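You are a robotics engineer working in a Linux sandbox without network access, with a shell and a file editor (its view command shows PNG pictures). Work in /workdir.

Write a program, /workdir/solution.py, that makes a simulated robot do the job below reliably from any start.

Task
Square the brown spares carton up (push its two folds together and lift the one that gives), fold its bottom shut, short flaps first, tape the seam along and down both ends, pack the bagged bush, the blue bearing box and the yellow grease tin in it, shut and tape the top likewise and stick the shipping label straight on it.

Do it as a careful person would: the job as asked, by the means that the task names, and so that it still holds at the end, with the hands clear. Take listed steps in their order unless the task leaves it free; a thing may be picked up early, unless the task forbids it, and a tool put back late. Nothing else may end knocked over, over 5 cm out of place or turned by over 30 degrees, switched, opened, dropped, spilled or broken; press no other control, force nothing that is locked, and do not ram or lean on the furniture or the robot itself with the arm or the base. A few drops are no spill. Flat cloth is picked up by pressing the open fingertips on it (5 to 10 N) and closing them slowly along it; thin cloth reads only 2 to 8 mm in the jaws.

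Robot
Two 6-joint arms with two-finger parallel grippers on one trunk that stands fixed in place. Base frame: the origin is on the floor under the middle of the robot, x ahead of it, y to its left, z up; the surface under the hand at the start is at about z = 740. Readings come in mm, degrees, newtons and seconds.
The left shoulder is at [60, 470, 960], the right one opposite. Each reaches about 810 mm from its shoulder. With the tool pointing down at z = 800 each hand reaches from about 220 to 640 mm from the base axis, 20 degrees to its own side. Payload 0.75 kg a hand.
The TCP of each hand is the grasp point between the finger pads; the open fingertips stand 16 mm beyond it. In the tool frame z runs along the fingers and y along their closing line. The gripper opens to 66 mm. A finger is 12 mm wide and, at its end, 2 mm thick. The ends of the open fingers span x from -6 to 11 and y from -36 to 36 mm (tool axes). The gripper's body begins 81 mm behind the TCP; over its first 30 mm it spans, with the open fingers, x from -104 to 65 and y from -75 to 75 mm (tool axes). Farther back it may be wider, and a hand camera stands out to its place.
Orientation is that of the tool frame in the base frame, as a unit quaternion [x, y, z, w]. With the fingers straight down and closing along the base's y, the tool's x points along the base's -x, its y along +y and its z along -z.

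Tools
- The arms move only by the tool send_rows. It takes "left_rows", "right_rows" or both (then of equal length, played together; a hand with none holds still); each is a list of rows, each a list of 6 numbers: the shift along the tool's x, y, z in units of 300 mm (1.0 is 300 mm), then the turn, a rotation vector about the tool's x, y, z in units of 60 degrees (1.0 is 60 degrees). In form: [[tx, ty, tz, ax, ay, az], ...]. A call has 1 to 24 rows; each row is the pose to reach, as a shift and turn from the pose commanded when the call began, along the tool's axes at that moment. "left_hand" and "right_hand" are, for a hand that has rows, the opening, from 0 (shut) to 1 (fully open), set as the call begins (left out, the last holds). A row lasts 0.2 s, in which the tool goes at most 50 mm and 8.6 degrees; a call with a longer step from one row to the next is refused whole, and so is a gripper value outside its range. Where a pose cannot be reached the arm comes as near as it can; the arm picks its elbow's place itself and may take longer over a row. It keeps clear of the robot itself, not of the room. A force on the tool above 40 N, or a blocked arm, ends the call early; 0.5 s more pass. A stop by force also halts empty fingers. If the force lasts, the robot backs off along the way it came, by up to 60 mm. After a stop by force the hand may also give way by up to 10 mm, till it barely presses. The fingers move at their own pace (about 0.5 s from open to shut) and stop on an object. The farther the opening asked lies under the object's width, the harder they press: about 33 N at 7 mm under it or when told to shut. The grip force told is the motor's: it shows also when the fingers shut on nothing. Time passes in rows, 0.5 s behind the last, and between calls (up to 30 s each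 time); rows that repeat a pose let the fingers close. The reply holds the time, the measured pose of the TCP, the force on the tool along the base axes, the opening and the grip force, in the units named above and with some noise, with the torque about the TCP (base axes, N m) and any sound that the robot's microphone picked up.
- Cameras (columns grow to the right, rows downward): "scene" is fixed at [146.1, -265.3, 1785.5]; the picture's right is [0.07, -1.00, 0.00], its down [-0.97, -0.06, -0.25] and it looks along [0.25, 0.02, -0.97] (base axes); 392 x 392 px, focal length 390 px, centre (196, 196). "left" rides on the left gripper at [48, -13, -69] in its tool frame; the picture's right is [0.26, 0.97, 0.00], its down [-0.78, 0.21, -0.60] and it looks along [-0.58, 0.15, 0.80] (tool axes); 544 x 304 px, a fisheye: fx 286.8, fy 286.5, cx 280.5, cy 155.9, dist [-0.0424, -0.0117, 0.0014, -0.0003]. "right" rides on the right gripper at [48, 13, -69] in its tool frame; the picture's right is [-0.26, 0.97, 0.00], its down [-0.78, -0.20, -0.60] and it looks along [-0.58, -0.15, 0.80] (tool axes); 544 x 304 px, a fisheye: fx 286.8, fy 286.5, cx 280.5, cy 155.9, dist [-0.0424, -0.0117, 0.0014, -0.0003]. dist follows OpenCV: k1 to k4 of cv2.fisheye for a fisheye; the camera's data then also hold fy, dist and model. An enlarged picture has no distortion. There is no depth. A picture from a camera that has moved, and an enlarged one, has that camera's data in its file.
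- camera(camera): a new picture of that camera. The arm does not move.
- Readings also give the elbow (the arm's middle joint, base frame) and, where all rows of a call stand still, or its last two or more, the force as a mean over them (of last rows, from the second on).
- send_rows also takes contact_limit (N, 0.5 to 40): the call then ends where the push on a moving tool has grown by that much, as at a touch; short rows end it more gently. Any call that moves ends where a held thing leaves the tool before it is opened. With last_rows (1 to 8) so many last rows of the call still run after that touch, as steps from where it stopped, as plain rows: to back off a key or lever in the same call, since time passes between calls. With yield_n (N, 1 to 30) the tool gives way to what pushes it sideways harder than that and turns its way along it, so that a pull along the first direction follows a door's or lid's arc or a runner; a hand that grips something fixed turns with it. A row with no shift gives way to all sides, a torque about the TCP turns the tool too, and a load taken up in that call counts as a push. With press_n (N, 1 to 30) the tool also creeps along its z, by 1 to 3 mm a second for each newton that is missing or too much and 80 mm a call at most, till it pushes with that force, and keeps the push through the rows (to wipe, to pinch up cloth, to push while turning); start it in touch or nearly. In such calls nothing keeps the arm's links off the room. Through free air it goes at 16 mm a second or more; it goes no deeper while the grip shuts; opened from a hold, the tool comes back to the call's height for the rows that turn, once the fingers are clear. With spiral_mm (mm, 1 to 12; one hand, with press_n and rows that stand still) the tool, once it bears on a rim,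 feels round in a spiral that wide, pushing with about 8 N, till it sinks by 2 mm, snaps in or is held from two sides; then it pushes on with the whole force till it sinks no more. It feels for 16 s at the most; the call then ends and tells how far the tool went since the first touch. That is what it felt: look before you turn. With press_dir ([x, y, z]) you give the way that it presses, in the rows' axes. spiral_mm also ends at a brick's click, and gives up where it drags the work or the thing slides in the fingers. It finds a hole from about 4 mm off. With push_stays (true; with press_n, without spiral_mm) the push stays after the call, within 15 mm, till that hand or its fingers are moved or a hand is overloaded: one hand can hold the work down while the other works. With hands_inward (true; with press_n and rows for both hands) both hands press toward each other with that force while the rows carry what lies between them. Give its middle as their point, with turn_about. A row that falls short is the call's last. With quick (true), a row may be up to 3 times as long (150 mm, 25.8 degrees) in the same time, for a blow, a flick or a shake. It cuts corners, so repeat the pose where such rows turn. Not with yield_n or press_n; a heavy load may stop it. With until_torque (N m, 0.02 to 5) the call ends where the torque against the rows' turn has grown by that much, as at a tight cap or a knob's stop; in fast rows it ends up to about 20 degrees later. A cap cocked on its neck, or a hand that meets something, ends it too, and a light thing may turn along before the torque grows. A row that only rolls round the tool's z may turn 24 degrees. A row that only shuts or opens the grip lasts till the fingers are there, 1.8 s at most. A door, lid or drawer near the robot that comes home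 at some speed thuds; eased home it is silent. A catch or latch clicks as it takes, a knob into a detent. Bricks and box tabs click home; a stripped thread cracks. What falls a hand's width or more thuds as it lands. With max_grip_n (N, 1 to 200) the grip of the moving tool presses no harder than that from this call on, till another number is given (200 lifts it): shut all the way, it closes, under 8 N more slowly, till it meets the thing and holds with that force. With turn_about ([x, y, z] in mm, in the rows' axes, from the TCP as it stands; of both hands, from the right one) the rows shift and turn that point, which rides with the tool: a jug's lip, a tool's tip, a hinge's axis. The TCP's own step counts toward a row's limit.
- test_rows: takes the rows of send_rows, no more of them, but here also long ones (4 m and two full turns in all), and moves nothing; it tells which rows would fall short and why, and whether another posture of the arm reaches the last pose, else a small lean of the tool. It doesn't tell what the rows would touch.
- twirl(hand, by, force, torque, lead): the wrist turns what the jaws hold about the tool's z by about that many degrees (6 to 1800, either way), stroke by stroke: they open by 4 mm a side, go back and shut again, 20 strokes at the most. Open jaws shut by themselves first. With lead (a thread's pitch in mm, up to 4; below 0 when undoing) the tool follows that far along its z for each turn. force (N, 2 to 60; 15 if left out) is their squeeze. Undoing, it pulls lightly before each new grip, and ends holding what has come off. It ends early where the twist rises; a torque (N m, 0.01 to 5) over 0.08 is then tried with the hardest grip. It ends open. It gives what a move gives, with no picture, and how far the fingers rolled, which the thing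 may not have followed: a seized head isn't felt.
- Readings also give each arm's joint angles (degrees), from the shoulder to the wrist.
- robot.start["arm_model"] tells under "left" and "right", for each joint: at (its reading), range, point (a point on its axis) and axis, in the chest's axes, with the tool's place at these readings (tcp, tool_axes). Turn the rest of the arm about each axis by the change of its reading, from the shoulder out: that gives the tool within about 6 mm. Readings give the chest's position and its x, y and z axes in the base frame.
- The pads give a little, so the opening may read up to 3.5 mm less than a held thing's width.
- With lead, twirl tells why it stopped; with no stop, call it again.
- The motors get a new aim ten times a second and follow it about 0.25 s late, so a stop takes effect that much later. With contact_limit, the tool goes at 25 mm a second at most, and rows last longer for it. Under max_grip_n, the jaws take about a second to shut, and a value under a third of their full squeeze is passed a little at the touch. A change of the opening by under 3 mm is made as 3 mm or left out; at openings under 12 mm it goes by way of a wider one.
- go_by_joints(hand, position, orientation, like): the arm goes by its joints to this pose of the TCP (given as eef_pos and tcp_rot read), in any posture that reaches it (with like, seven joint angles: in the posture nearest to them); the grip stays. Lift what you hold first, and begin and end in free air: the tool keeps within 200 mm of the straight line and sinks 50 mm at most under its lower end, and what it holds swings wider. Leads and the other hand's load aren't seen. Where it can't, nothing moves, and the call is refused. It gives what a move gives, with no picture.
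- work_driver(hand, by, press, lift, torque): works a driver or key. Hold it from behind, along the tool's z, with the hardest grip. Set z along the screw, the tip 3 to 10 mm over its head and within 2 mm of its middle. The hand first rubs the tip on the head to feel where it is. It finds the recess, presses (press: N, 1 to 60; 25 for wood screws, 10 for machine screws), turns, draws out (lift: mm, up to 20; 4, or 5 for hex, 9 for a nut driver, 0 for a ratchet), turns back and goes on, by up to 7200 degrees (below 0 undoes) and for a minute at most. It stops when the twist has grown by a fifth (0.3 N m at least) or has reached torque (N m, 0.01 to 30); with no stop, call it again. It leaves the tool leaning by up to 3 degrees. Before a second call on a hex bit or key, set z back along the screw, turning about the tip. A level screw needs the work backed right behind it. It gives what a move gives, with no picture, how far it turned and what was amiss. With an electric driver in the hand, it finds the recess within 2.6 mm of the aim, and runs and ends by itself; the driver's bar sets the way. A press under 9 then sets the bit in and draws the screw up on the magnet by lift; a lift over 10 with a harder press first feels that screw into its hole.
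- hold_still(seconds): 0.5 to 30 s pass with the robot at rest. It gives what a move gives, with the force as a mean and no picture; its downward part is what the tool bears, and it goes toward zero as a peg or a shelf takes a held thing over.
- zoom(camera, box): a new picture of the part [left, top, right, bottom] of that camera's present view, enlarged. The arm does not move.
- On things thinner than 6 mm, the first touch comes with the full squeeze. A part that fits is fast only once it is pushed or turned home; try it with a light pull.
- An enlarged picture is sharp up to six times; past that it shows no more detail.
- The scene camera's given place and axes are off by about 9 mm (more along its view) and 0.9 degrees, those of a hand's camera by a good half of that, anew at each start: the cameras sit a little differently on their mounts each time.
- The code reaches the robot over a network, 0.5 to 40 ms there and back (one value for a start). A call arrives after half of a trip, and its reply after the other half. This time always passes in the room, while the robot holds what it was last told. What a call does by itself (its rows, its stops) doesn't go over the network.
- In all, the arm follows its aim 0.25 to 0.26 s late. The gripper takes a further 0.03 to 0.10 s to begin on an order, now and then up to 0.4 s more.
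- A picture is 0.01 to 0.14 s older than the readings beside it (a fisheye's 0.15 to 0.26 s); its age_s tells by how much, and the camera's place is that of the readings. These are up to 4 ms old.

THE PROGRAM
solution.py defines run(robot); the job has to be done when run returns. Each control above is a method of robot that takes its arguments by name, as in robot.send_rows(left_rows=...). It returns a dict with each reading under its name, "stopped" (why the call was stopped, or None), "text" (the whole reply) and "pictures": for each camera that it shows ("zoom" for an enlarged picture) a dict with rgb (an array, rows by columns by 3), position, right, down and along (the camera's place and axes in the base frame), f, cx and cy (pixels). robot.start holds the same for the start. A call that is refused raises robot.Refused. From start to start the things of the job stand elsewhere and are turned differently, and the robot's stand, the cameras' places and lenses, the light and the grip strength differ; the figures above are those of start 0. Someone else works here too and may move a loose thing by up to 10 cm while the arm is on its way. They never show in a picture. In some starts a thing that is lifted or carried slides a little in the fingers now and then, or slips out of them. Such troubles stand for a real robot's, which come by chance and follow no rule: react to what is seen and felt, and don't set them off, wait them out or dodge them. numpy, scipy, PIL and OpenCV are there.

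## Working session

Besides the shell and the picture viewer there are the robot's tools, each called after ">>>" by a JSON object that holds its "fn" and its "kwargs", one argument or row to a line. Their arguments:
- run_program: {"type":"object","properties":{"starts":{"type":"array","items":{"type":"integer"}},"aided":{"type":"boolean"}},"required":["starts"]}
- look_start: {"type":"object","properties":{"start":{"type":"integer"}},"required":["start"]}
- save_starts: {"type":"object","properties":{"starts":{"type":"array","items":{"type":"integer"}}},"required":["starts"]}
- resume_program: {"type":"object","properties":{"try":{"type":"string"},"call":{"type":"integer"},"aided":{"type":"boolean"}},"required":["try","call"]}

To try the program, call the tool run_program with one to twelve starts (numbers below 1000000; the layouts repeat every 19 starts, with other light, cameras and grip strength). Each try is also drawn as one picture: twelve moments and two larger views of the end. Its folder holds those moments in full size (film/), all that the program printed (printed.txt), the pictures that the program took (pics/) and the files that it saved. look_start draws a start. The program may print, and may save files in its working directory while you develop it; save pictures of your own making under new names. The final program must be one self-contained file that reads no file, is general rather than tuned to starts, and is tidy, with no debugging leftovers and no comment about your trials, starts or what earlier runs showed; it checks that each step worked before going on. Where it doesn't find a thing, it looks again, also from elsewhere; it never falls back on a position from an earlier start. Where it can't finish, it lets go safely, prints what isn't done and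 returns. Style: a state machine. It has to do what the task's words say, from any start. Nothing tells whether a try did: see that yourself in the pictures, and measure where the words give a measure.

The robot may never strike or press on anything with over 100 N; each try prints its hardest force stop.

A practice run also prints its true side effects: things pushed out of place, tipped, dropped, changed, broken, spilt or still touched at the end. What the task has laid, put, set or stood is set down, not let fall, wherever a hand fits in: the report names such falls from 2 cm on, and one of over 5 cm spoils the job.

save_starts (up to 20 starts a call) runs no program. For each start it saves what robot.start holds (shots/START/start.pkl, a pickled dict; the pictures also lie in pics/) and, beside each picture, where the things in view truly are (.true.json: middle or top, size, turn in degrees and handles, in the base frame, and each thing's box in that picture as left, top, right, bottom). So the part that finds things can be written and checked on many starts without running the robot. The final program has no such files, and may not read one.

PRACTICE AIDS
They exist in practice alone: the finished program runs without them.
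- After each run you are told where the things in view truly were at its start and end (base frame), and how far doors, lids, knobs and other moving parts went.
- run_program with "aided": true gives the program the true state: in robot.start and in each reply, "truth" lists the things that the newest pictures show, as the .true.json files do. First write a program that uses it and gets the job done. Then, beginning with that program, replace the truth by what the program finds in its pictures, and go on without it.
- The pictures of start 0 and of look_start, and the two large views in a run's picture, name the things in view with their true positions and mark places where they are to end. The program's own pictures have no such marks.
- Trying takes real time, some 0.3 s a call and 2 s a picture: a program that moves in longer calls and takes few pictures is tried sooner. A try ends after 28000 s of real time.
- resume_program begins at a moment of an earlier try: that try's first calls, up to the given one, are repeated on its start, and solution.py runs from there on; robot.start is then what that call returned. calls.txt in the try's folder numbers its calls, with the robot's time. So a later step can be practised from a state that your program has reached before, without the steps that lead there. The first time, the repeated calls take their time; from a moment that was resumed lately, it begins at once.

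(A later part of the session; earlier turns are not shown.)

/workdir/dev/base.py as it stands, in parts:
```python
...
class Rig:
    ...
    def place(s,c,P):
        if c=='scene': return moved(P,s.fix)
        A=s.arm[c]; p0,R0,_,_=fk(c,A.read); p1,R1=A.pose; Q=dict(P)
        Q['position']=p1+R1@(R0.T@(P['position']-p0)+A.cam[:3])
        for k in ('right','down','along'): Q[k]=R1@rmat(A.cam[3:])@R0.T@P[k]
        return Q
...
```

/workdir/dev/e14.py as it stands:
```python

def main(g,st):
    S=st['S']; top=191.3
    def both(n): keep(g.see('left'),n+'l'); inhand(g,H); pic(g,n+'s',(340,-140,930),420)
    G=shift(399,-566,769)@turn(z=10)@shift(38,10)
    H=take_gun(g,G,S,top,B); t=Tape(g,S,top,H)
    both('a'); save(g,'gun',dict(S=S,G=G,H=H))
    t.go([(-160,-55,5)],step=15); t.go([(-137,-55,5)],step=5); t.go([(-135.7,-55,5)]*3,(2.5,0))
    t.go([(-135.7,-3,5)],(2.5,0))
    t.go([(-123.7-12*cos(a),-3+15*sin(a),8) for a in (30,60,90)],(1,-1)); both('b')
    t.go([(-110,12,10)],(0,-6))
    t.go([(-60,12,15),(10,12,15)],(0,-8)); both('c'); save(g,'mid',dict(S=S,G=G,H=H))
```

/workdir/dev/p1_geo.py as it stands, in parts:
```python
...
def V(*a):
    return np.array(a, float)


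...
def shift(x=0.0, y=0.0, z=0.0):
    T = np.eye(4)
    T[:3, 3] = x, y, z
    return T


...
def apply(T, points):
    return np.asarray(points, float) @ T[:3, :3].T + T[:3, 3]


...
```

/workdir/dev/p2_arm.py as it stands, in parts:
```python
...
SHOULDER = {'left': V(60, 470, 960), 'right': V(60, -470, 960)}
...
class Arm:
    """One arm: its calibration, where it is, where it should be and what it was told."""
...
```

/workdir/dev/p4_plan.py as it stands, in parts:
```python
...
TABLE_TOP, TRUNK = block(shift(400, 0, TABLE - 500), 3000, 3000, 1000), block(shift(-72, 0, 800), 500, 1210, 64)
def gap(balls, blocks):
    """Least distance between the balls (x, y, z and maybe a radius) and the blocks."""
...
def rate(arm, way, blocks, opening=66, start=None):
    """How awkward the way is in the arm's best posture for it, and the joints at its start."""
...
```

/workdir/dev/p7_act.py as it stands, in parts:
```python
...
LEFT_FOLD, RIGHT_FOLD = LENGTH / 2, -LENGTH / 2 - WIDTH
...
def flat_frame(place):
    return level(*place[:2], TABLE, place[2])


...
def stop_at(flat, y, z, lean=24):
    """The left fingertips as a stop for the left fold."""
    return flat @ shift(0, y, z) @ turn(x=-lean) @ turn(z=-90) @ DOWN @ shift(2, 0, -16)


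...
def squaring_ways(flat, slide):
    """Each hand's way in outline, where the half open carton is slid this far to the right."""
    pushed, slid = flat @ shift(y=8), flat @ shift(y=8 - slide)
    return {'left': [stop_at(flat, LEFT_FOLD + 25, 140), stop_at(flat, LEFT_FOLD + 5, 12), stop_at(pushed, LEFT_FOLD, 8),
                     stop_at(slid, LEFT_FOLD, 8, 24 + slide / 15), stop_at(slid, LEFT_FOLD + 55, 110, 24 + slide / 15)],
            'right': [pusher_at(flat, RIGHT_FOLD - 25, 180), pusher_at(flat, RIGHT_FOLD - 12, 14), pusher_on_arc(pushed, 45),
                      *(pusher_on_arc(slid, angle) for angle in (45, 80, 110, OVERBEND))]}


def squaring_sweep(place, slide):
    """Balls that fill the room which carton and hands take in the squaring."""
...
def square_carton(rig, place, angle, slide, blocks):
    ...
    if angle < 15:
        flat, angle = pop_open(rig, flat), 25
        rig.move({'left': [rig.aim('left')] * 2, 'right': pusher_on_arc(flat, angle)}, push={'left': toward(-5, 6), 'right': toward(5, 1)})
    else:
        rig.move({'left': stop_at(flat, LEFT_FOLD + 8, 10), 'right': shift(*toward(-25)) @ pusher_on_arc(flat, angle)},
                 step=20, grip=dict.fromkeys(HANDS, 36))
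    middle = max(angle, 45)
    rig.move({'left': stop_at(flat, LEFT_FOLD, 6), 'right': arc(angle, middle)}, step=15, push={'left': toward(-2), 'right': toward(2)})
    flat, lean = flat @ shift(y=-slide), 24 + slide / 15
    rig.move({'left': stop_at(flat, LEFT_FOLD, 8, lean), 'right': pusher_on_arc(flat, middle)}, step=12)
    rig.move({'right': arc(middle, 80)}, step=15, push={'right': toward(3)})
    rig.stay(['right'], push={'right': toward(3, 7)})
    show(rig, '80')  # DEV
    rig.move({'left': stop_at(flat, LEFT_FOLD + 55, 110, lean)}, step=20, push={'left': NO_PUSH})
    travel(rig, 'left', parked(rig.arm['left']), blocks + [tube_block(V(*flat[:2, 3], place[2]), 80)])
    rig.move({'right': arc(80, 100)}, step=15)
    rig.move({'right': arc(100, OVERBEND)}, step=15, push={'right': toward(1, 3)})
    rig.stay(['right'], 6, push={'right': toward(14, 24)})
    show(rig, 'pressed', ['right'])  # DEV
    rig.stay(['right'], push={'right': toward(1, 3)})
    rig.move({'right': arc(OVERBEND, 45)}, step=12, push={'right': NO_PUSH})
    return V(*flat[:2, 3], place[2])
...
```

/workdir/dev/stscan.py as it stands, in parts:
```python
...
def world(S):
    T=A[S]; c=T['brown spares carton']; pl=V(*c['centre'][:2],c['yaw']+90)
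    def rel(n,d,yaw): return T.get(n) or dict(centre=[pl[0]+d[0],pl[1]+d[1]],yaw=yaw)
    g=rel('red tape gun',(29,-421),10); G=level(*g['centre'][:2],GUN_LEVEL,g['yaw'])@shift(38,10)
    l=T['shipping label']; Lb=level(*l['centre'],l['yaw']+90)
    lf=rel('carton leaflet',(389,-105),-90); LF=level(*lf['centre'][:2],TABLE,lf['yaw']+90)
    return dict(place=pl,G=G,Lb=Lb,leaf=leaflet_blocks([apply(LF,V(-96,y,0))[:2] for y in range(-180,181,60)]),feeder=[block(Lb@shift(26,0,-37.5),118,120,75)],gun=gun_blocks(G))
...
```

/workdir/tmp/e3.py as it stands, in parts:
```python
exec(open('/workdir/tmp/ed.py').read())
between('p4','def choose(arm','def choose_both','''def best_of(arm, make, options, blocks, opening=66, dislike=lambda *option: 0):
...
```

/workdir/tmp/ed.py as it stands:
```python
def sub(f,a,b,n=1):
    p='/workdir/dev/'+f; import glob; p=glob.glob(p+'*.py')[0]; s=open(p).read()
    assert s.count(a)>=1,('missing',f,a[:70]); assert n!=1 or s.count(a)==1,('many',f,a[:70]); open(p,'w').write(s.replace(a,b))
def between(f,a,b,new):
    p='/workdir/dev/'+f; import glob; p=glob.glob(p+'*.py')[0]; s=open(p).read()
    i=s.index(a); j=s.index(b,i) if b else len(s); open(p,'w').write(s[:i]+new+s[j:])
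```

```bash
cd /workdir; for R in $(ls -d runs/* | tail -2); do echo $R; grep -vE "^#|^CHOSE" $R/log.txt | cut -c1-200; done
```

```text
runs/055_start13
== survey #0 t 0
   GUN [ 432. -547.] 10 err [-1.7  3.2 -0.1]
   ITEM blue b [280. 241.] err [-4.1  2.9] 0 z [740.0, 762.0] tilt 0
   ITEM yellow [257.  50.] err [-4.   1.3] 0 z [740.0, 770.0] tilt 0
   ITEM bagged [364. 119.] err [-4.6  1.7] 0 z [740.0, 780.0] tilt 0
STANCE plan [ 355. -185.] 29 17
== make_room #22 t 16
PLAN [ 365.9 -141.8    0.1] -> [ 365.9 -141.8    0.1] 45 room, cost (15, 68)
== square #25 t 23
   folds [ -0.3 126.5   3.3] [   2.4 -284.3   14.3]
   20N [  0.4 125.1   4. ] [   2.7 -283.    30.3]
   up [ -2.2 122.2   4.3] [   2.  -273.5   76.3]
TUBE [ 363.3 -130.5   -0.1   17.9]
   TRUTH  carton@[ 367 -133  742] y-90.0 t0 pe gun@[ 399 -566  769] y10.0 t0
TROUBLE square the carton springs back from square | expect:113 < square:1926
== square #51 t 69
TUBE [ 363.3 -130.5   -0.1   17.8]
   TRUTH  carton@[ 367 -133  742] y-90.0 t0 pe gun@[ 399 -566  769] y10.0 t0
TUBE [ 361.5 -163.    -0.1   17.7]
   TRUTH  carton@[ 365 -166  742] y-90.0 t0 pe gun@[ 399 -566  769] y10.0 t0
TROUBLE square the carton springs back from square | expect:113 < square:1926
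== square #69 t 103
TUBE [ 361.7 -163.    -0.1   17.6]
   TRUTH  carton@[ 365 -166  742] y-90.0 t0 pe gun@[ 399 -566  769] y10.0 t0
TUBE [ 361.4 -187.7    0.2   16.4]
   TRUTH  carton@[ 365 -191  742] y-90.0 t0 pe gun@[ 399 -566  769] y10.0 t0
TROUBLE square the carton springs back from square | expect:113 < square:1926
== square #87 t 137
TUBE [ 361.6 -187.7    0.2   16.3]
   TRUTH  carton@[ 365 -191  742] y-90.0 t0 pe gun@[ 399 -566  769] y10.0 t0
TROUBLE square the right arm finds no clear way to do it | expect:113 < choose:658 < square_carton:1184 < square:1924
END t 143 calls 91 ['square the carton', 'shut and tape its bottom', 'pack the blue bearing box', 'pack the yellow grease tin', 'pack the bagged bush', 'shut and tape its top', 'stick the label on'] {
runs/055_start14
== survey #0 t 0
   GUN [ 493. -608.] 19 err [-2.   1.9 -0.2]
   ITEM blue b [336.  -9.] err [-3.7 -0.7] 1 z [740.0, 762.0] tilt 0
   ITEM yellow [467. 215.] err [-1.5  1.1] 0 z [740.0, 770.0] tilt 0
   ITEM bagged [ 592. -178.] err [-2.5 -0.8] 0 z [740.0, 780.0] tilt 0
STANCE plan [ 385. -185.] 31 31
== make_room #15 t 8
PLAN [ 398.8 -237.2   -8.7] -> [ 380. -220.   12.] 0 room, cost (16, 154)
   ITEM blue b [337.  -8.] err [-3.1 -0.3] 0 z [740.0, 762.0] tilt 0
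CARRY right blue bearing box 77 [ 79.  37.  78. -24.  56.  77.] [ 34.   9.  91.  17.  64. -47.]
CARRY right blue bearing box 29 [ 57.  24.  98.   8.  44. -25.] [ 61.  41.  68.  12.  60. -48.]
ASIDE blue bearing box right [336.9  -8.3] [300.  40.]
   ITEM blue b [337. -10.] err [-3.1 -2.2] 0 z [740.0, 762.0] tilt 0
== make_room #32 t 36
PLAN [ 398.7 -237.3   -8.7] -> [ 380. -220.   12.] 0 room, cost (16, 154)
TROUBLE make_room the flat carton does not follow the hand | expect:113 < make_room:1910
== make_room #45 t 53
PLAN [ 403.4 -224.    -7.7] -> [ 380. -220.   12.] 0 room, cost (16, 151)
TROUBLE make_room the flat carton does not follow the hand | expect:113 < make_room:1910
== make_room #57 t 68
PLAN [ 402.8 -223.6   -7.6] -> [ 380. -220.   12.] 0 room, cost (16, 151)
TROUBLE make_room the flat carton does not follow the hand | expect:113 < make_room:1910
== make_room #69 t 82
PLAN [ 401.9 -222.4   -6.3] -> [ 360. -200.    0.] 45 room, cost (15, 148)
== make_room #81 t 96
PLAN [ 363.  -200.4   -1.8] -> [ 363.  -200.4   -1.8] 45 room, cost (15, 74)
== square #83 t 96
   folds [  4.5 127.5   5.2] [  -1.  -282.5   12.3]
   20N [  3.8 127.8   4.3] [  -0.8 -281.3   29. ]
   up [  1.3 125.1   4.3] [   1.5 -271.1   75.5]
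TUBE [ 346.  -213.2   -1.2   36.3]
   TRUTH  carton@[ 362 -213  742] y-91.0 t0 pe gun@[ 463 -631  769] y19.0 t0
TROUBLE square the carton springs back from square | expect:113 < square:1926
== square #109 t 141
TUBE [ 358.9 -212.2   -1.1   15.7]
   TRUTH  carton@[ 362 -213  742] y-91.0 t0 pe gun@[ 463 -631  769] y19.0 t0
TROUBLE square the left arm finds no clear way to do it | expect:113 < choose:658 < square_carton:1184 < square:1924
== square #110 t 141
TUBE [ 359.  -212.1   -1.1   15.6]
   TRUTH  carton@[ 362 -213  742] y-91.0 t0 pe gun@[ 463 -631  769] y19.0 t0
TROUBLE square the left arm finds no clear way to do it | expect:113 < choose:658 < square_carton:1184 < square:1924
== square #111 t 141
TUBE [ 359.  -212.2   -1.1   15.7]
   TRUTH  carton@[ 362 -213  742] y-91.0 t0 pe gun@[ 463 -631  769] y19.0 t0
TROUBLE square the left arm finds no clear way to do it | expect:113 < choose:658 < square_carton:1184 < square:1924
END t 141 calls 112 ['square the carton', 'shut and tape its bottom', 'pack the blue bearing box', 'pack the yellow grease tin', 'pack the bagged bush', 'shut and tape its top', 'stick the label on'] 
```

```bash
cd /workdir; sed -n '/== square #25/,/== square #51/p' runs/055_start13/log.txt | cut -c1-200; grep -E "dragged|CHOSE right drag" runs/055_start14/log.txt; sed -n '/== square #83/,/== square #109/p' runs/055_start14/log.txt | cut -c1-200; ls old/dev_2; grep -n "def square" -A45 old/dev_2/p*.py | cut -d- -f3- | head -90
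```

```text
== square #25 t 23
CHOSE left square_carton.<lambda> [] 18 [ 52.  31.  80.  19.  49. -49.]
CHOSE right square_carton.<lambda> [] 36 [  1.  -4. 121.  -1.  62. -88.]
   folds [ -0.3 126.5   3.3] [   2.4 -284.3   14.3]
   20N [  0.4 125.1   4. ] [   2.7 -283.    30.3]
   up [ -2.2 122.2   4.3] [   2.  -273.5   76.3]
#41 80 l p [375 -46 759] e [ 9.1  6.4 -2.7] F [-1 10  0] w 35.8 q [ 54  52  70  24  36 -53]
#41 80 r p [ 370 -347  918] e [  4.2 -13.1  -3.7] F [ -2 -10   3] w 36.1 q [ 34  11 108 -22  77 -47]
#46 pressed r p [ 346 -163  857] e [-20.2  20.3 -18. ] F [-1 -2  1] w 36.1 q [ 54  37  80 -16  87 -34]
TUBE [ 363.3 -130.5   -0.1   17.9]
   TRUTH  carton@[ 367 -133  742] y-90.0 t0 pe gun@[ 399 -566  769] y10.0 t0
TROUBLE square the carton springs back from square | expect:113 < square:1926
== square #51 t 69
CHOSE right drag_flat.make [0. 0.] 19 [ 24.  14. 116.   0.  50.  33.]
#40 dragged r p [ 409 -309  769] e [  3.1 -10.    0.8] F [-5 -6 16] w 65.4 q [ 25  28 112   0  40   9]
CHOSE right drag_flat.make [0. 0.] 19 [ 25.  15. 113.   0.  51.  34.]
#52 dragged r p [ 408 -307  769] e [ 2.8 -6.6  0.8] F [-1 -3 11] w 65.7 q [ 25  28 112   0  40  10]
CHOSE right drag_flat.make [0. 0.] 19 [ 25.  15. 113.   0.  51.  34.]
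#64 dragged r p [ 404 -305  768] e [-1.1 -5.1  0.4] F [-3 -3 13] w 66.0 q [ 25  28 112   1  40  10]
CHOSE right drag_flat.make [0. 0.] 15 [ 26.  15. 113.   0.  51.  33.]
#76 dragged r p [ 364 -287  769] e [ 2.5 -4.4  0.9] F [4 0 4] w 65.7 q [ 31  24 120   0  36  31]
== square #83 t 96
CHOSE left square_carton.<lambda> [] 36 [ 56.  42.  61.  14.  58. -43.]
CHOSE right square_carton.<lambda> [] 30 [-10.  -5. 123.   0.  62. -98.]
   folds [  4.5 127.5   5.2] [  -1.  -282.5   12.3]
   20N [  3.8 127.8   4.3] [  -0.8 -281.3   29. ]
   up [  1.3 125.1   4.3] [   1.5 -271.1   75.5]
#99 80 l p [ 380 -100  761] e [14.4  9.  -0.5] F [-1 11 -1] w 36.0 q [ 57  65  44  16  50 -43]
#99 80 r p [ 359 -403  918] e [  1.9 -12.6  -3.2] F [ -1 -10   1] w 36.0 q [ 26   5 116 -22  74 -51]
#104 pressed r p [ 346 -219  858] e [-16.1  21.2 -16.9] F [-1 -2  1] w 36.0 q [ 49  29  93 -16  81 -35]
TUBE [ 346.  -213.2   -1.2   36.3]
   TRUTH  carton@[ 362 -213  742] y-91.0 t0 pe gun@[ 463 -631  769] y19.0 t0
TROUBLE square the carton springs back from square | expect:113 < square:1926
== square #109 t 141
base.py
cache.py
dry.py
e1.py
e10.py
e11.py
e12.py
e13.py
e14.py
e15.py
e16.py
e17.py
e18.py
e19.py
e2.py
e20.py
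e21.py
e22.py
e23.py
e24.py
e25.py
e26.py
e3.py
e4.py
e5.py
e6.py
e7.py
e8.py
e9.py
harness.py
lay.py
layouts.pkl
layouts.py
lib.py
mk.sh
mont.py
old
p1_geo.py
p2_arm.py
p3_see.py
p4_cal.py
p5_find.py
p6_plan.py
p7_act.py
p8_pack.py
rep.sh
t1.py
t10.py
t11.py
t2.py
t3.py
t4.py
t5.py
t6.py
t7.py
t8.py
t9.py
vis.py
```

View /workdir/runs/055_start13/film.png

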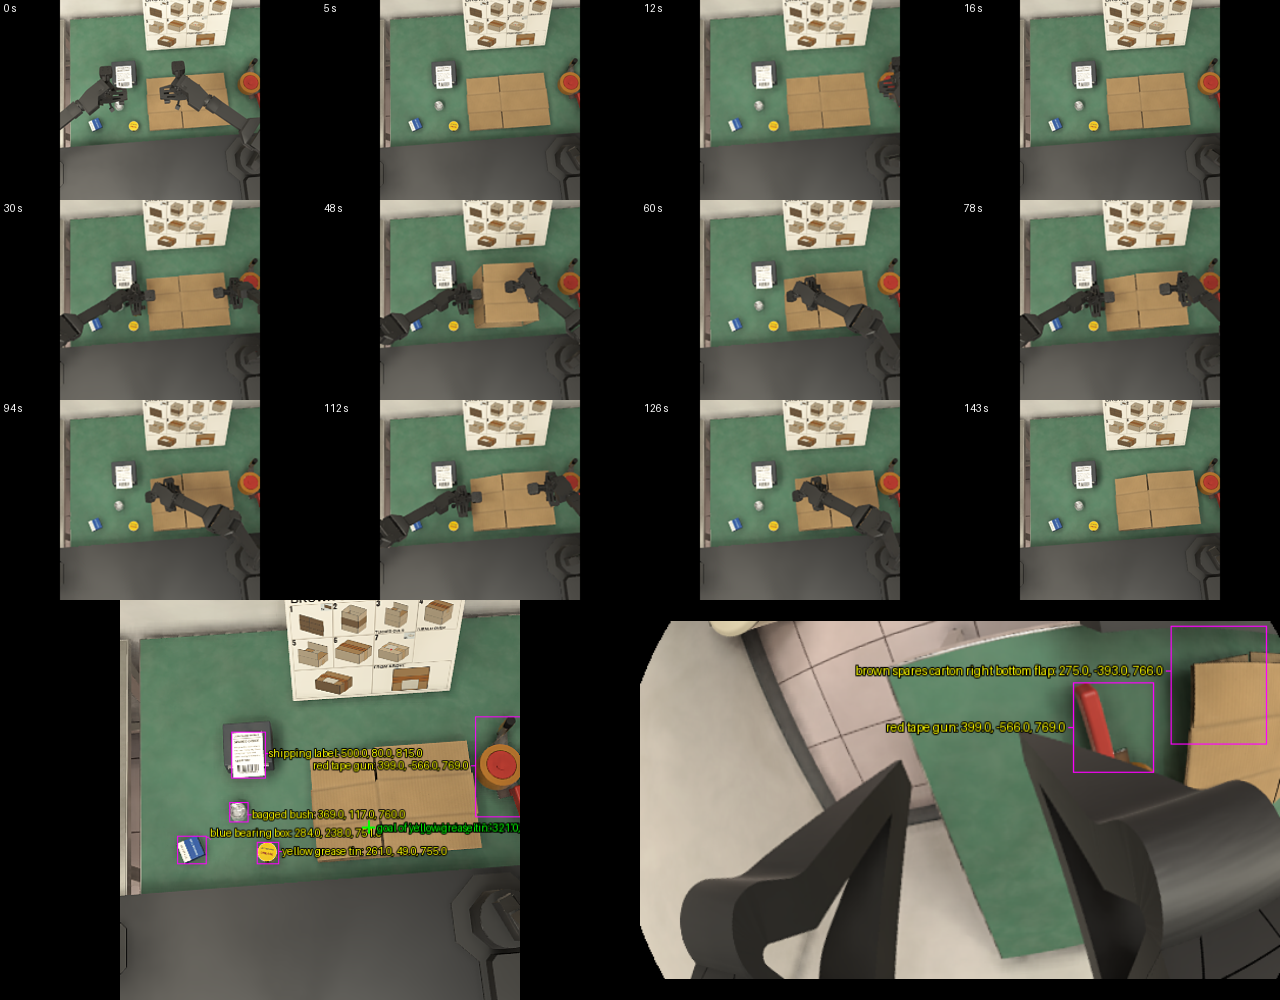

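```bash
cd /workdir; grep -n "^def \|^class " old/dev_2/p7_act.py | head -20; sed -n '/^def square/,/^def turn_c/p' old/dev_2/p7_act.py | head -120; grep -l "drag" old/dev_2/e*.py
```

```text
10:def tips_at(point, along, closing):
15:def carton_block(stance, height, depth=WIDTH + 2 * CARD):
19:def turn_carton(rig, start, end, extents, angle, spot, blocks):
80:def short_flap(hand, hinge, fold, radius):
87:def fold_short_flaps(rig, stance, hinge, blocks):
112:def crease_short_flap(rig, stance, hinge, side, blocks):
138:def upright_flaps(stance, hinge):
142:def long_flap(side, hinge, fold, radius):
148:def fold_long_flaps(rig, stance, hinge, blocks):
188:def gun_grip(tilt, flip):
192:def gun_at(y, z, lean, x=0.0):
197:def gun_push(gun, grip, force):
204:def stroke(top):
211:def take_gun(rig, gun, stance, top, blocks):
244:def corner_hold(stance, top, lift=0.0):
250:class Stroke:
old/dev_2/e26.py
```

```bash
cd /workdir; grep -l "135" old/dev_2/*.py old/dev_1/*.py; ls -la old/dev_2/base.py; grep -n "135" -B45 -A14 old/dev_2/base.py | cut -c1-220 | head -120; cat old/dev_2/e26.py | cut -c1-220
```

```text
old/dev_2/e10.py
old/dev_2/e14.py
old/dev_2/e16.py
old/dev_2/e17.py
old/dev_2/e18.py
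old/dev_2/e20.py
old/dev_2/e21.py
old/dev_2/e22.py
old/dev_2/e5.py
old/dev_2/e6.py
old/dev_2/e7.py
old/dev_2/e8.py
old/dev_2/e9.py
old/dev_2/p6_plan.py
old/dev_2/p7_act.py
old/dev_2/t3.py
old/dev_1/e10.py
old/dev_1/e14.py
old/dev_1/e16.py
old/dev_1/e17.py
old/dev_1/e18.py
old/dev_1/e20.py
old/dev_1/e21.py
old/dev_1/e22.py
old/dev_1/e5.py
old/dev_1/e6.py
old/dev_1/e7.py
old/dev_1/e8.py
old/dev_1/e9.py
old/dev_1/p5_plan.py
old/dev_1/p6_act.py
old/dev_1/t3.py
-rw-r--r-- 1 agent agent 10068 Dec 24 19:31 old/dev_2/base.py
def main(g,st):
    global KNOWN
    KNOWN=base64.b64encode(pickle.dumps([])); see=g.see; k=[0]
    def spy(c):
        v=see(c); k[0]+=1; v.truth=g.robot.fresh; keep(v,'k%02d%s'%(k[0],c[0])); return v
    g.see=spy; place=calibrated(g); del g.see
    def kp(v,n): v.truth=g.robot.fresh; keep(v,n); return v
    for c in ('scene','left','right'): kp(g.see(c),'p'+c[0])
    T=g.robot.truth
    for n in ('bagged bush','blue bearing box','yellow grease tin','shipping label','red tape gun'):
        if n in T: kp(g.look(V(*T[n]['centre']),400 if 'gun' in n else 260),'z'+n[:3])
    t=T['red tape gun']; G=shift(*t['centre'])@turn(z=t['yaw'])@shift(38,10); H=gun_grip(35,180)
    way=[shift(z=100)@G@H@shift(x=-30,z=-60),G@H@shift(z=-60),G@H]
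    o,_,q=choose(g.arm['right'],lambda:way,[()],[],48); travel(g,'right',way[0],q,[]); g.settle(['right']); kp(g.see('right'),'g0')
    g.move({'right':way[1]},grip={'right':48}); g.settle(['right']); kp(g.see('right'),'g1')
    g.move({'right':way[2]},step=10); g.stay(['right'],1); kp(g.see('right'),'g2'); g.move({'right':way[1::-1]})
    save(g,'cal',dict(place=place))
    F=shift(*place[:2],TABLE+11)@turn(z=place[2])@shift(y=-85); say('place',place)
    d=shift(*F[:3,3]+V(np.clip(370-place[0],-40,40),15,0))@turn(z=place[2]-np.sign(place[2])*6)
    def make(lean,roll): return [A@tips_at(V(0,0,z),V(sin(lean),0,-cos(lean)),V(sin(roll),cos(roll),0)) for A,z in ((F,80),(F,0),(d,0),(d,80))]
    o,_,q=choose(g.arm['right'],make,[(l,r) for l in (0,20) for r in (0,180)]); w=make(*o)
    travel(g,'right',w[0],q,[]); g.move({'right':shift(z=15)@w[1]},grip={'right':66}); g.move({'right':w[1]},step=6); g.stay(['right'],3,push={'right':-10*Z}); show(g,'press',['right'])
    g.move({'right':w[2]},step=8,swing=2); g.stay(['right'],2); show(g,'dragged',['right'])
    g.move({'right':shift(z=20)@w[2]},step=8,push={'right':NO_PUSH}); g.move({'right':w[3]}); g.jump('right',PARK['right'])
    p=flat_carton(kp(g.look(F[:3,3],650),'d')); W=d@shift(y=85); say('want',V(*W[:2,3],bearing(W[:2,0]))-place,'got',p-place)
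```

```bash
cd /workdir; grep -n "135" old/dev_2/e5.py old/dev_2/e6.py old/dev_2/e7.py old/dev_2/e8.py old/dev_2/e9.py old/dev_2/e10.py old/dev_2/e14.py | cut -c1-200; cat old/dev_2/e6.py | cut -c1-260
```

```text
old/dev_2/e5.py:35:    for p1 in ((110,130,150) if g.S==13 else (135,)):
old/dev_2/e5.py:41:            if p1<135: g.move({'right':[arc(80,d)]},step=10)
old/dev_2/e6.py:37:    over(g,F,yC,d,PM if g.S==15 else 135)
old/dev_2/e6.py:41:    def arc(p,d=0): return R(yC-d+170*(1-cos(p)),170*sin(p)+7.4,np.interp(p,[40,80,110,135,170],[0,-25,-25,-30,-20]))
old/dev_2/e6.py:46:        g.move({'right':arc(135,d)},step=5); g.stay(['right'],6,push={'right':V(0,14,-24)}); st('pressed',phi(g,F)); g.stay(['right'],3,push={'right':V(0,1,-3)})
old/dev_2/e7.py:44:    def go(b0,b1): g.move({h:[shortpose(h,S,top,b,np.interp(b,[0,90,135],[70,62,60]),15) for b in np.linspace(b0,b1,int(abs(b1-b0)/12)+2)[1:]] for h in HANDS},step=12); show(g,b1)
old/dev_2/e8.py:13:        stop=g.move({h:[shortpose(h,S,top,b,np.interp(b,[0,90,135],[70,66,66]),np.interp(b,[90,135],[15,3])) for b in np.linspace(b0,b1,int(abs(b1-b0)/12)+2)[1:]] for h in HANDS},st
old/dev_2/e9.py:13:        stop=g.move({h:[shortpose(h,S,top,b,np.interp(b,[0,90,135],[70,66,66]),np.interp(b,[90,135],[15,3])) for b in np.linspace(b0,b1,int(abs(b1-b0)/12)+2)[1:]] for h in HANDS},st
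old/dev_2/e9.py:51:        stop=g.move({h:[shortpose(h,S,top,b,66,np.interp(b,[90,135,175],[15,3,-14])) for b in np.linspace(b0,b1,int(abs(b1-b0)/12)+2)[1:]] for h in HANDS},step=14,push={h:-F*(S[:3,:
old/dev_2/e10.py:29:    go([(-160,140)],step=15); go([(-137,140)],step=5); go([(-135.7,140)]*3,(5,0)); both('b')
old/dev_2/e10.py:30:    go([(-135.7,188)],(5,0)); both('c')
old/dev_2/e14.py:8:    t.go([(-160,-55,5)],step=15); t.go([(-137,-55,5)],step=5); t.go([(-135.7,-55,5)]*3,(2.5,0))
old/dev_2/e14.py:9:    t.go([(-135.7,-3,5)],(2.5,0))
def phi(g,F,name=None):
    v=g.look(F[:3,3]+V(0,-40,60),560); t={t['name']:t for t in g.robot.fresh}
    if name: keep(v,name)
    l=t.get('brown spares carton left wall'); b=t.get('brown spares carton back wall'); c=t.get('brown spares carton')
    return (l and l['now'], b and (round(180-b['now'],1),b['centre']))
def square(g,F):
    def L(y,z,a): return F@shift(0,y,z)@turn(x=-a)@turn(z=-90)@DOWN@shift(x=2)@TIP
    def R(y,z,a): return F@shift(0,y,z)@turn(x=a)@turn(z=90)@DOWN@shift(x=5,z=11)@shift(z=-11)@shift(z=11)@TIP@shift(z=0)
    CON=V(-5.4,0,5)   # contact on the right finger
    def R(y,z,a): return F@shift(0,y,z)@turn(x=a)@turn(z=90)@DOWN@shift(*-CON)
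    def corner(h): return apply(inv(F)@g.pose(h),V(-2,0,16) if h=='left' else CON)
    def st(tag,*a): say('  ',tag,corner('left'),corner('right'),g.force('left').round(),g.force('right').round(),*a)
    g.jump('left',L(140,150,20)); g.jump('right',R(-310,150,0))
    g.move({'left':L(130,30,22),'right':R(-302,40,0)},grip={'left':36,'right':36})
    yA=120; aL=24; zr=14
    g.move({'left':L(yA+5,10*sin(aL)+10,aL),'right':R(yA-422,20,0)})
    g.move({'left':L(yA+5,10*sin(aL)-2,aL),'right':R(yA-422,zr,0)},step=4); zl=corner('left')[2]; st('down')
    g.move({'left':L(yA+5,zl-1,aL),'right':R(yA-397,zr,0)},step=4,push={'left':V(0,0,-6)}); st('contact')
    yA=corner('left')[1]; yC=corner('right')[1]
    g.move({'left':[L(yA,zl-1,aL)]*4,'right':R(yC,zr,0)},push={'left':V(0,-8,-6),'right':V(0,8,0)})
    g.move({'left':L(yA,zl-1,aL),'right':R(yC,zr+14,0)},step=6); st('lifted')
    g.stay(HANDS,6,push={'left':V(0,-20,-7),'right':V(0,20,-1)}); st('20N')
    g.move({'left':L(yA,zl-1,aL),'right':R(yC+3,zr+60,0)},step=6); st('up')
    for Fq in (24,27,30):
        if corner('left')[1]-corner('right')[1]<yA-yC-13: break
        g.stay(HANDS,2,push={'left':V(0,-Fq,-6),'right':V(0,Fq,-Fq*0.15)}); st(Fq)
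    else: return
    def arc(p,d=0): return R(yC-d+170*(1-cos(p)),170*sin(p)+7.4,np.interp(p,[40,80,110,150],[0,-25,-25,-45]))
    g.move({'left':[L(yA,zl-1,aL)]*2,'right':arc(25)},push={'left':V(0,-5,-6),'right':V(0,5,-1)}); st('25',phi(g,F,'a25'))
    g.move({'left':L(yA,zl+2,aL),'right':[arc(p) for p in np.linspace(25,45,4)[1:]]},step=15,push={'left':V(0,-2,0),'right':V(0,2,0)}); st(45,phi(g,F,'a45'))
    d=170 if g.S==15 else 110
    g.move({'left':L(yA-d,zl+4,35),'right':arc(45,d)},step=12); st('shifted',phi(g,F,'a46'))
    g.move({'left':L(yA-d,zl+4,35),'right':[arc(p,d) for p in np.linspace(45,80,6)[1:]]},step=15,push={'left':V(0,-3,0),'right':V(0,3,0)}); st(80,phi(g,F,'a80'))
    g.stay(HANDS,push={'right':V(0,3,-7)})
    g.move({'left':[L(yA-d+60,60,35),L(yA+100,250,10)]},push={'left':V(0,0,0)},step=20); st('alone',phi(g,F,'a81'))
    save(g,'alone',dict(F=F,yC=yC,d=d))
    over(g,F,yC,d,PM if g.S==15 else 135)
def over(g,F,yC,d,p1):
    CON=V(-5.4,0,5)
    def R(y,z,a): return F@shift(0,y,z)@turn(x=a)@turn(z=90)@DOWN@shift(*-CON)
    def arc(p,d=0): return R(yC-d+170*(1-cos(p)),170*sin(p)+7.4,np.interp(p,[40,80,110,135,170],[0,-25,-25,-30,-20]))
    def st(tag,*a): say('  ',tag,apply(inv(F)@g.pose('right'),CON),g.force('right').round(),*a)
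    g.move({'right':[arc(p,d) for p in np.linspace(80,100,4)]},step=15,push={'right':V(0,3,-7)})
    g.move({'right':[arc(p,d) for p in np.linspace(100,p1,7)[1:]]},step=15,push={'right':V(0,1,-3)}); st(p1,phi(g,F))
    if g.S==13:
        g.move({'right':arc(135,d)},step=5); g.stay(['right'],6,push={'right':V(0,14,-24)}); st('pressed',phi(g,F)); g.stay(['right'],3,push={'right':V(0,1,-3)})
    for a,b in ((p1,100),(100,75),(75,45)):
        g.move({'right':[arc(p,d) for p in np.linspace(a,b,5)[1:]]},step=12,push={'right':V(0,1,0)}); st(b,phi(g,F))
    save(g,'sq',dict(F=F))
PM=130
def main(g,st):
    import os; say(os.getcwd())
    if st: return over(g,st['F'],st['yC'],st['d'],PM)
    x,y,yaw=calibrated(g); F=shift(x,y,TABLE)@turn(z=yaw)
    square(g,F)
```

```bash
cd /workdir; for f in $(grep -l "alone" runs/*/log.txt runs/*/printed.txt 2>/dev/null); do echo $f; grep -E "^   (25|45|shifted|80|alone|100|135|130|pressed|75|110|150|up|20N|contact) " $f | cut -c1-170; done | tail -70
```

```text
runs/013_start13/log.txt
   contact [  0.1 126.9   3.5] [  -0.9 -296.8    1.5] [-2.  4.  5.] [ 1. -0. -0.] 59.9
   45 [ -0.2 121.4  16.6] [   3.2 -247.4  106.2] [-0.  1.  0.] [ 0. -3. -2.] 60.5 ((2.0, [377.0, -77.0, 769.0]), (178.0, [376.0, -274.0, 823.0]))
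   shifted [-0.5 17.7 28.7] [  -0.3 -336.9  104.3] [-2.  4.  1.] [-1.  2.  0.] 59.9 ((2.0, [377.0, -69.0, 749.0]), (178.0, [375.0, -274.0, 752.0]))
   80 [-0.6 15.9 28. ] [   1.1 -253.1  149. ] [0. 1. 1.] [ 1. -0. -2.] 59.9 ((2.0, [377.0, -69.0, 749.0]), (178.0, [375.0, -274.0, 752.0]))
   alone [  2.2 223.9 259. ] [   1.8 -252.8  148.5] [ 1. -1. -1.] [ 0. -0. -0.] 59.9 ((2.0, [377.0, -69.0, 749.0]), (178.0, [375.0, -274.0, 752.0]))
   110 [  2.7 223.9 261.5] [  -0.3 -183.   137.6] [ 1. -1. -1.] [-2. -1.  0.] 59.9 ((2.0, [377.0, -69.0, 749.0]), (178.0, [375.0, -274.0, 752.0]))
   130 [  2.6 223.9 262.9] [   0.8 -139.6  114.9] [ 2. -1. -1.] [-2. -1.  1.] 59.9 ((2.0, [377.0, -69.0, 749.0]), (178.0, [375.0, -274.0, 752.0]))
   150 [  2.5 224.1 265.5] [   1.8 -111.8   75.4] [ 1. -2.  0.] [-1. -1.  0.] 59.9 ((2.0, [377.0, -69.0, 749.0]), (178.0, [375.0, -274.0, 752.0]))
runs/014_start13/log.txt
   contact [ -0.2 126.    3.7] [  -3.5 -282.7    3.4] [-1.  3.  7.] [ 0. -2.  1.] 60.2
   45 [  9.3 137.3   3.2] [   3.9 -238.8  103.9] [-2. 11. -4.] [ -2. -10.   4.] 61.0 ((2.0, [379.0, -86.0, 775.0]), (178.0, [379.0, -281.0, 840.0]))
   shifted [ 0.4 25.3 15.6] [  -1.4 -324.4  103.9] [-3.  5.  2.] [-3. -1. -1.] 60.2 ((2.1, [374.0, -182.0, 776.0]), (177.9, [375.0, -375.0, 847.0]))
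   80 [ 3.2 23.4 17. ] [   6.6 -258.1  149.6] [-3.  9.  7.] [ -3. -14.   6.] 61.3 ((2.0, [377.0, -174.0, 792.0]), (178.0, [378.0, -347.0, 902.0]))
   alone [ -0.6 226.2 248.1] [   0.9 -237.5  148.4] [-1. -1. -2.] [ 0. -0. -0.] 60.2 ((2.0, [374.0, -122.0, 786.0]), (178.0, [375.0, -303.0, 882.0]))
   110 [  0.  227.5 249.6] [  -2.  -168.8  132.7] [ 0. -0. -2.] [-2. -2. -0.] 60.2 ((2.0, [372.0, -51.0, 784.0]), (178.0, [366.0, -235.0, 873.0]))
   130 [  0.2 227.2 252.5] [  -2.4 -124.9  110.7] [ 0. -0. -1.] [-1. -2.  1.] 60.2 ((2.0, [371.0, -62.0, 749.0]), (178.0, [365.0, -267.0, 752.0]))
   150 [  0.1 226.8 254.8] [ -3.3 -96.9  73.2] [ 1. -1. -1.] [-3. -1. -0.] 60.2 ((2.0, [371.0, -62.0, 749.0]), (178.0, [365.0, -267.0, 752.0]))
runs/015_start13/log.txt
   contact [ -1.  125.8   4.7] [  -3.9 -285.4   12. ] [-2.  4. 10.] [-3. -5.  1.]
   25 [ -5.6 120.9   4.8] [   0.5 -272.7   79.7] [-0.  2.  7.] [ 0. -6. -1.] (26.1, (26.1, [373.0, -296.0, 820.0]))
   45 [ -3.8 124.4   5.3] [  -0.8 -238.8  126.5] [ 1.  0. -1.] [ 0. -3. -2.] (44.2, (44.2, [373.0, -262.0, 867.0]))
   shifted [ 2.4 27.9  9.7] [  -0.6 -336.5  128.4] [-3.  6.  0.] [ 2. -3. -1.] (43.8, (43.8, [375.0, -360.0, 869.0]))
   80 [ 0.3 26.8  9.5] [  -0.7 -245.6  173.6] [-2.  4. -2.] [-1. -4.  3.] (82.1, (82.1, [375.0, -268.0, 917.0]))
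   alone [  0.5 224.9 249.2] [  -0.  -244.6  173.9] [ 1.  0. -2.] [-1. -4.  9.] (80.2, (80.2, [375.0, -267.0, 913.0]))
   110 [  0.4 225.5 251.4] [  -1.9 -156.6  164.7] [ 0. -0. -1.] [-1. -2.  2.] (110.7, (110.7, [375.0, -177.0, 904.0]))
   130 [  0.7 225.2 252.8] [   0.4 -141.8  166. ] [0. 0. 0.] [-0. -1.  5.] (65.9, (65.9, [373.0, -170.0, 901.0]))
   150 [  0.6 225.3 253.7] [ -1.4 -61.5  97.5] [ 1.  0. -0.] [-4. -4.  1.] (29.5, (29.5, [371.0, -243.0, 829.0]))
runs/017_start13/log.txt
   contact [  1.6 128.1   3.7] [  -2.2 -282.5   12.5] [-0.  2.  9.] [-1. -3. -0.]
   20N [  1.2 126.5   4.7] [  -1.6 -281.4   28.6] [ 1. 16.  6.] [  2. -16.  -1.]
   up [ -2.3 124.6   4.1] [   1.3 -270.3   76.4] [ 0. 12. -1.] [ -1. -10.   0.]
   25 [ -2.4 125.7   3.8] [   0.  -268.2   80.6] [2. 2. 4.] [-2. -6. -1.] (26.1, (26.1, [371.0, -291.0, 820.0]))
   45 [  1.9 131.8   4.1] [   0.2 -235.6  127.5] [ 1.  1. -3.] [-0. -3. -2.] (40.9, (40.9, [373.0, -259.0, 864.0]))
   shifted [ 2.8 22.5  9.2] [  -0.2 -343.4  127.6] [-2.  6.  0.] [ 3. -2. -0.] (42.8, (42.8, [373.0, -367.0, 867.0]))
   80 [ 1.4 18.6 10.5] [  -0.8 -251.7  173.8] [-1.  6. -0.] [-3. -4.  4.] (83.0, (83.0, [372.0, -274.0, 918.0]))
   alone [ -0.1 229.5 248.7] [  -0.1 -251.4  173.8] [-1. -2. -2.] [-1. -4. 11.] (80.6, (80.6, [372.0, -274.0, 913.0]))
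   135 [  -0.6 -103.2  127. ] [-2. -6.  5.] (135.0, (135.0, [370.0, -125.0, 865.0]))
   100 [  -1.1 -190.7  176. ] [3. 3. 2.] (100.3, (100.3, [371.0, -214.0, 913.0]))
   80 [  -0.4 -251.4  175.9] [1. 1. 3.] (79.6, (79.6, [371.0, -275.0, 913.0]))
runs/017_start15/log.txt
   contact [ -0.4 127.5   4.8] [   0.4 -281.4   13.7] [-3.  6. 12.] [-1. -5.  0.]
   20N [  0.7 127.6   4.6] [   1.4 -280.4   29. ] [-0. 20.  6.] [  0. -18.   0.]
   up [ -1.3 124.5   4.9] [   2.2 -269.5   77.6] [-0. 14. -1.] [  0. -11.   0.]
   25 [ -1.2 125.    4.8] [   1.4 -267.4   80.6] [1. 1. 5.] [-1. -6. -0.] (25.6, (25.6, [320.0, -192.0, 819.0]))
   45 [  0.3 131.4   4.7] [   1.  -234.7  127.2] [ 1.  3. -3.] [-0. -4.  0.] (40.4, (40.4, [321.0, -159.0, 863.0]))
   shifted [  0.7 -38.5   8.6] [  -2.  -399.6  127.4] [-2.  6. -0.] [ 4. -2.  0.] (45.3, (45.3, [319.0, -324.0, 867.0]))
   80 [  2.6 -41.3   9.7] [   0.5 -311.6  173.8] [-3.  7. -1.] [-4. -4.  6.] (82.0, (82.0, [322.0, -236.0, 917.0]))
   alone [  2.8 227.8 250.3] [   0.7 -310.3  173.2] [ 0. -0. -2.] [-1. -4.  8.] (78.9, (78.9, [322.0, -234.0, 912.0]))
   100 [  -1.3 -249.7  177.2] [2. 2. 1.] (96.6, (96.6, [319.0, -175.0, 914.0]))
   80 [  -0.5 -307.7  177.4] [ 2.  1. -1.] (82.0, (82.0, [318.0, -218.0, 914.0]))
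```

```bash
cd /workdir; cat > tmp/e4.py <<'E'
exec(open('/workdir/tmp/ed.py').read())
sub('p7',"""                     stop_at(slid, LEFT_FOLD, 8, 24 + slide / 15), stop_at(slid, LEFT_FOLD + 55, 110, 24 + slide / 15)],""",
"""                     stop_at(slid, LEFT_FOLD, 8, 35), stop_at(slid, LEFT_FOLD + 55, 110, 35)],""")
sub('p7',"    flat, lean = flat @ shift(y=-slide), 24 + slide / 15\n","    flat = flat @ shift(y=-slide)\n")
sub('p7',"stop_at(flat, LEFT_FOLD, 8, lean)","stop_at(flat, LEFT_FOLD, 8, 35)")
sub('p7',"stop_at(flat, LEFT_FOLD + 55, 110, lean)","stop_at(flat, LEFT_FOLD + 55, 110, 35)")
E
python3 tmp/e4.py; cat > tmp/sq.py <<'E'
__name__='x'; exec(open('/workdir/dev/stscan.py').read())
def f(S):
    w=world(S); place=w['place']; bl=[TRUNK]+w['leaf']+w['feeder']+w['gun']; out=[]
    for yaw in (place[2],0):
        res=[]
        for x in range(300,461,10):
            for y in range(-280,-39,10):
                g=V(x,y,yaw); 
                if norm((apply(flat_frame(g),Y*LEFT_FOLD)-SHOULDER['left'])[:2])>665: continue
                for slide in (0,45,90,135):
                    sw=squaring_sweep(g,slide); res.append((min(gap(sw,bl),22)-norm(g-place)/60-slide/100,x,y,slide))
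        res.sort(reverse=True); n=0
        for r,x,y,slide in res[:150]:
            g=V(x,y,yaw); c=[rate(Arm(h),way,bl[1:],36)[0] for h,way in squaring_ways(flat_frame(g),slide).items()]
            if max(c)<999:
                sw=squaring_sweep(g,slide); out.append('yaw %d (%d,%d) slide %d room %s cost %s'%(yaw,x,y,slide,[round(gap(sw,b)) for b in ([TRUNK],w['leaf'],w['feeder'],w['gun'])],np.round(c))); break
        else: out.append('none')
    return '%d %s '%(S,place.round())+' || '.join(out)
from multiprocessing.pool import ThreadPool
for S in eval(sys.argv[1]): print(f(S),flush=True)
E
(python3 tmp/sq.py '(0,1,2,8,9)' & python3 tmp/sq.py '(12,14,16,17,18)'; wait)
```

```text
0 [ 386. -213.   11.] yaw 11 (360,-200) slide 90 room [27, 78, 26, 22] cost [39. 28.] || yaw 0 (340,-240) slide 0 room [29, 143, 22, 22] cost [38. 31.]
12 [ 278. -240.    1.] yaw 1 (320,-220) slide 45 room [6, 51, 3, 9] cost [94. 78.] || yaw 0 (320,-230) slide 45 room [9, 55, 10, 3] cost [ 68. 103.]
1 [ 407. -162.  -21.] none || yaw 0 (340,-220) slide 45 room [29, 133, 24, 55] cost [28. 32.]
14 [ 402. -238.   -9.] yaw -9 (370,-200) slide 45 room [19, 160, 16, 60] cost [35. 31.] || yaw 0 (340,-240) slide 0 room [29, 194, 25, 34] cost [38. 31.]
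2 [ 354. -200.   -9.] yaw -9 (340,-230) slide 0 room [-1, 43, 2, 24] cost [93. 38.] || yaw 0 (330,-200) slide 90 room [19, 66, 21, 22] cost [38. 33.]
16 [ 390. -258.    3.] yaw 3 (370,-220) slide 0 room [48, 150, 48, 28] cost [37. 29.] || yaw 0 (390,-210) slide 0 room [77, 144, 23, 28] cost [38. 28.]
8 [ 355. -274.   13.] yaw 13 (370,-240) slide 45 room [23, 42, 15, 22] cost [32. 28.] || yaw 0 (330,-250) slide 45 room [19, 132, 27, 59] cost [36. 33.]
17 [ 406. -205.    9.] yaw 9 (370,-170) slide 0 room [26, 102, 24, 23] cost [50. 27.] || yaw 0 (360,-200) slide 0 room [48, 153, 26, 31] cost [36. 29.]
9 [ 329. -169.    5.] yaw 5 (340,-180) slide 90 room [18, 69, 20, 16] cost [30. 47.] || yaw 0 (330,-170) slide 90 room [19, 103, 20, 19] cost [27. 35.]
18 [ 380. -111.   10.] yaw 10 (380,-90) slide 90 room [49, 38, 29, 24] cost [20. 26.] || yaw 0 (360,-110) slide 45 room [48, 92, 27, 26] cost [30. 26.]
```

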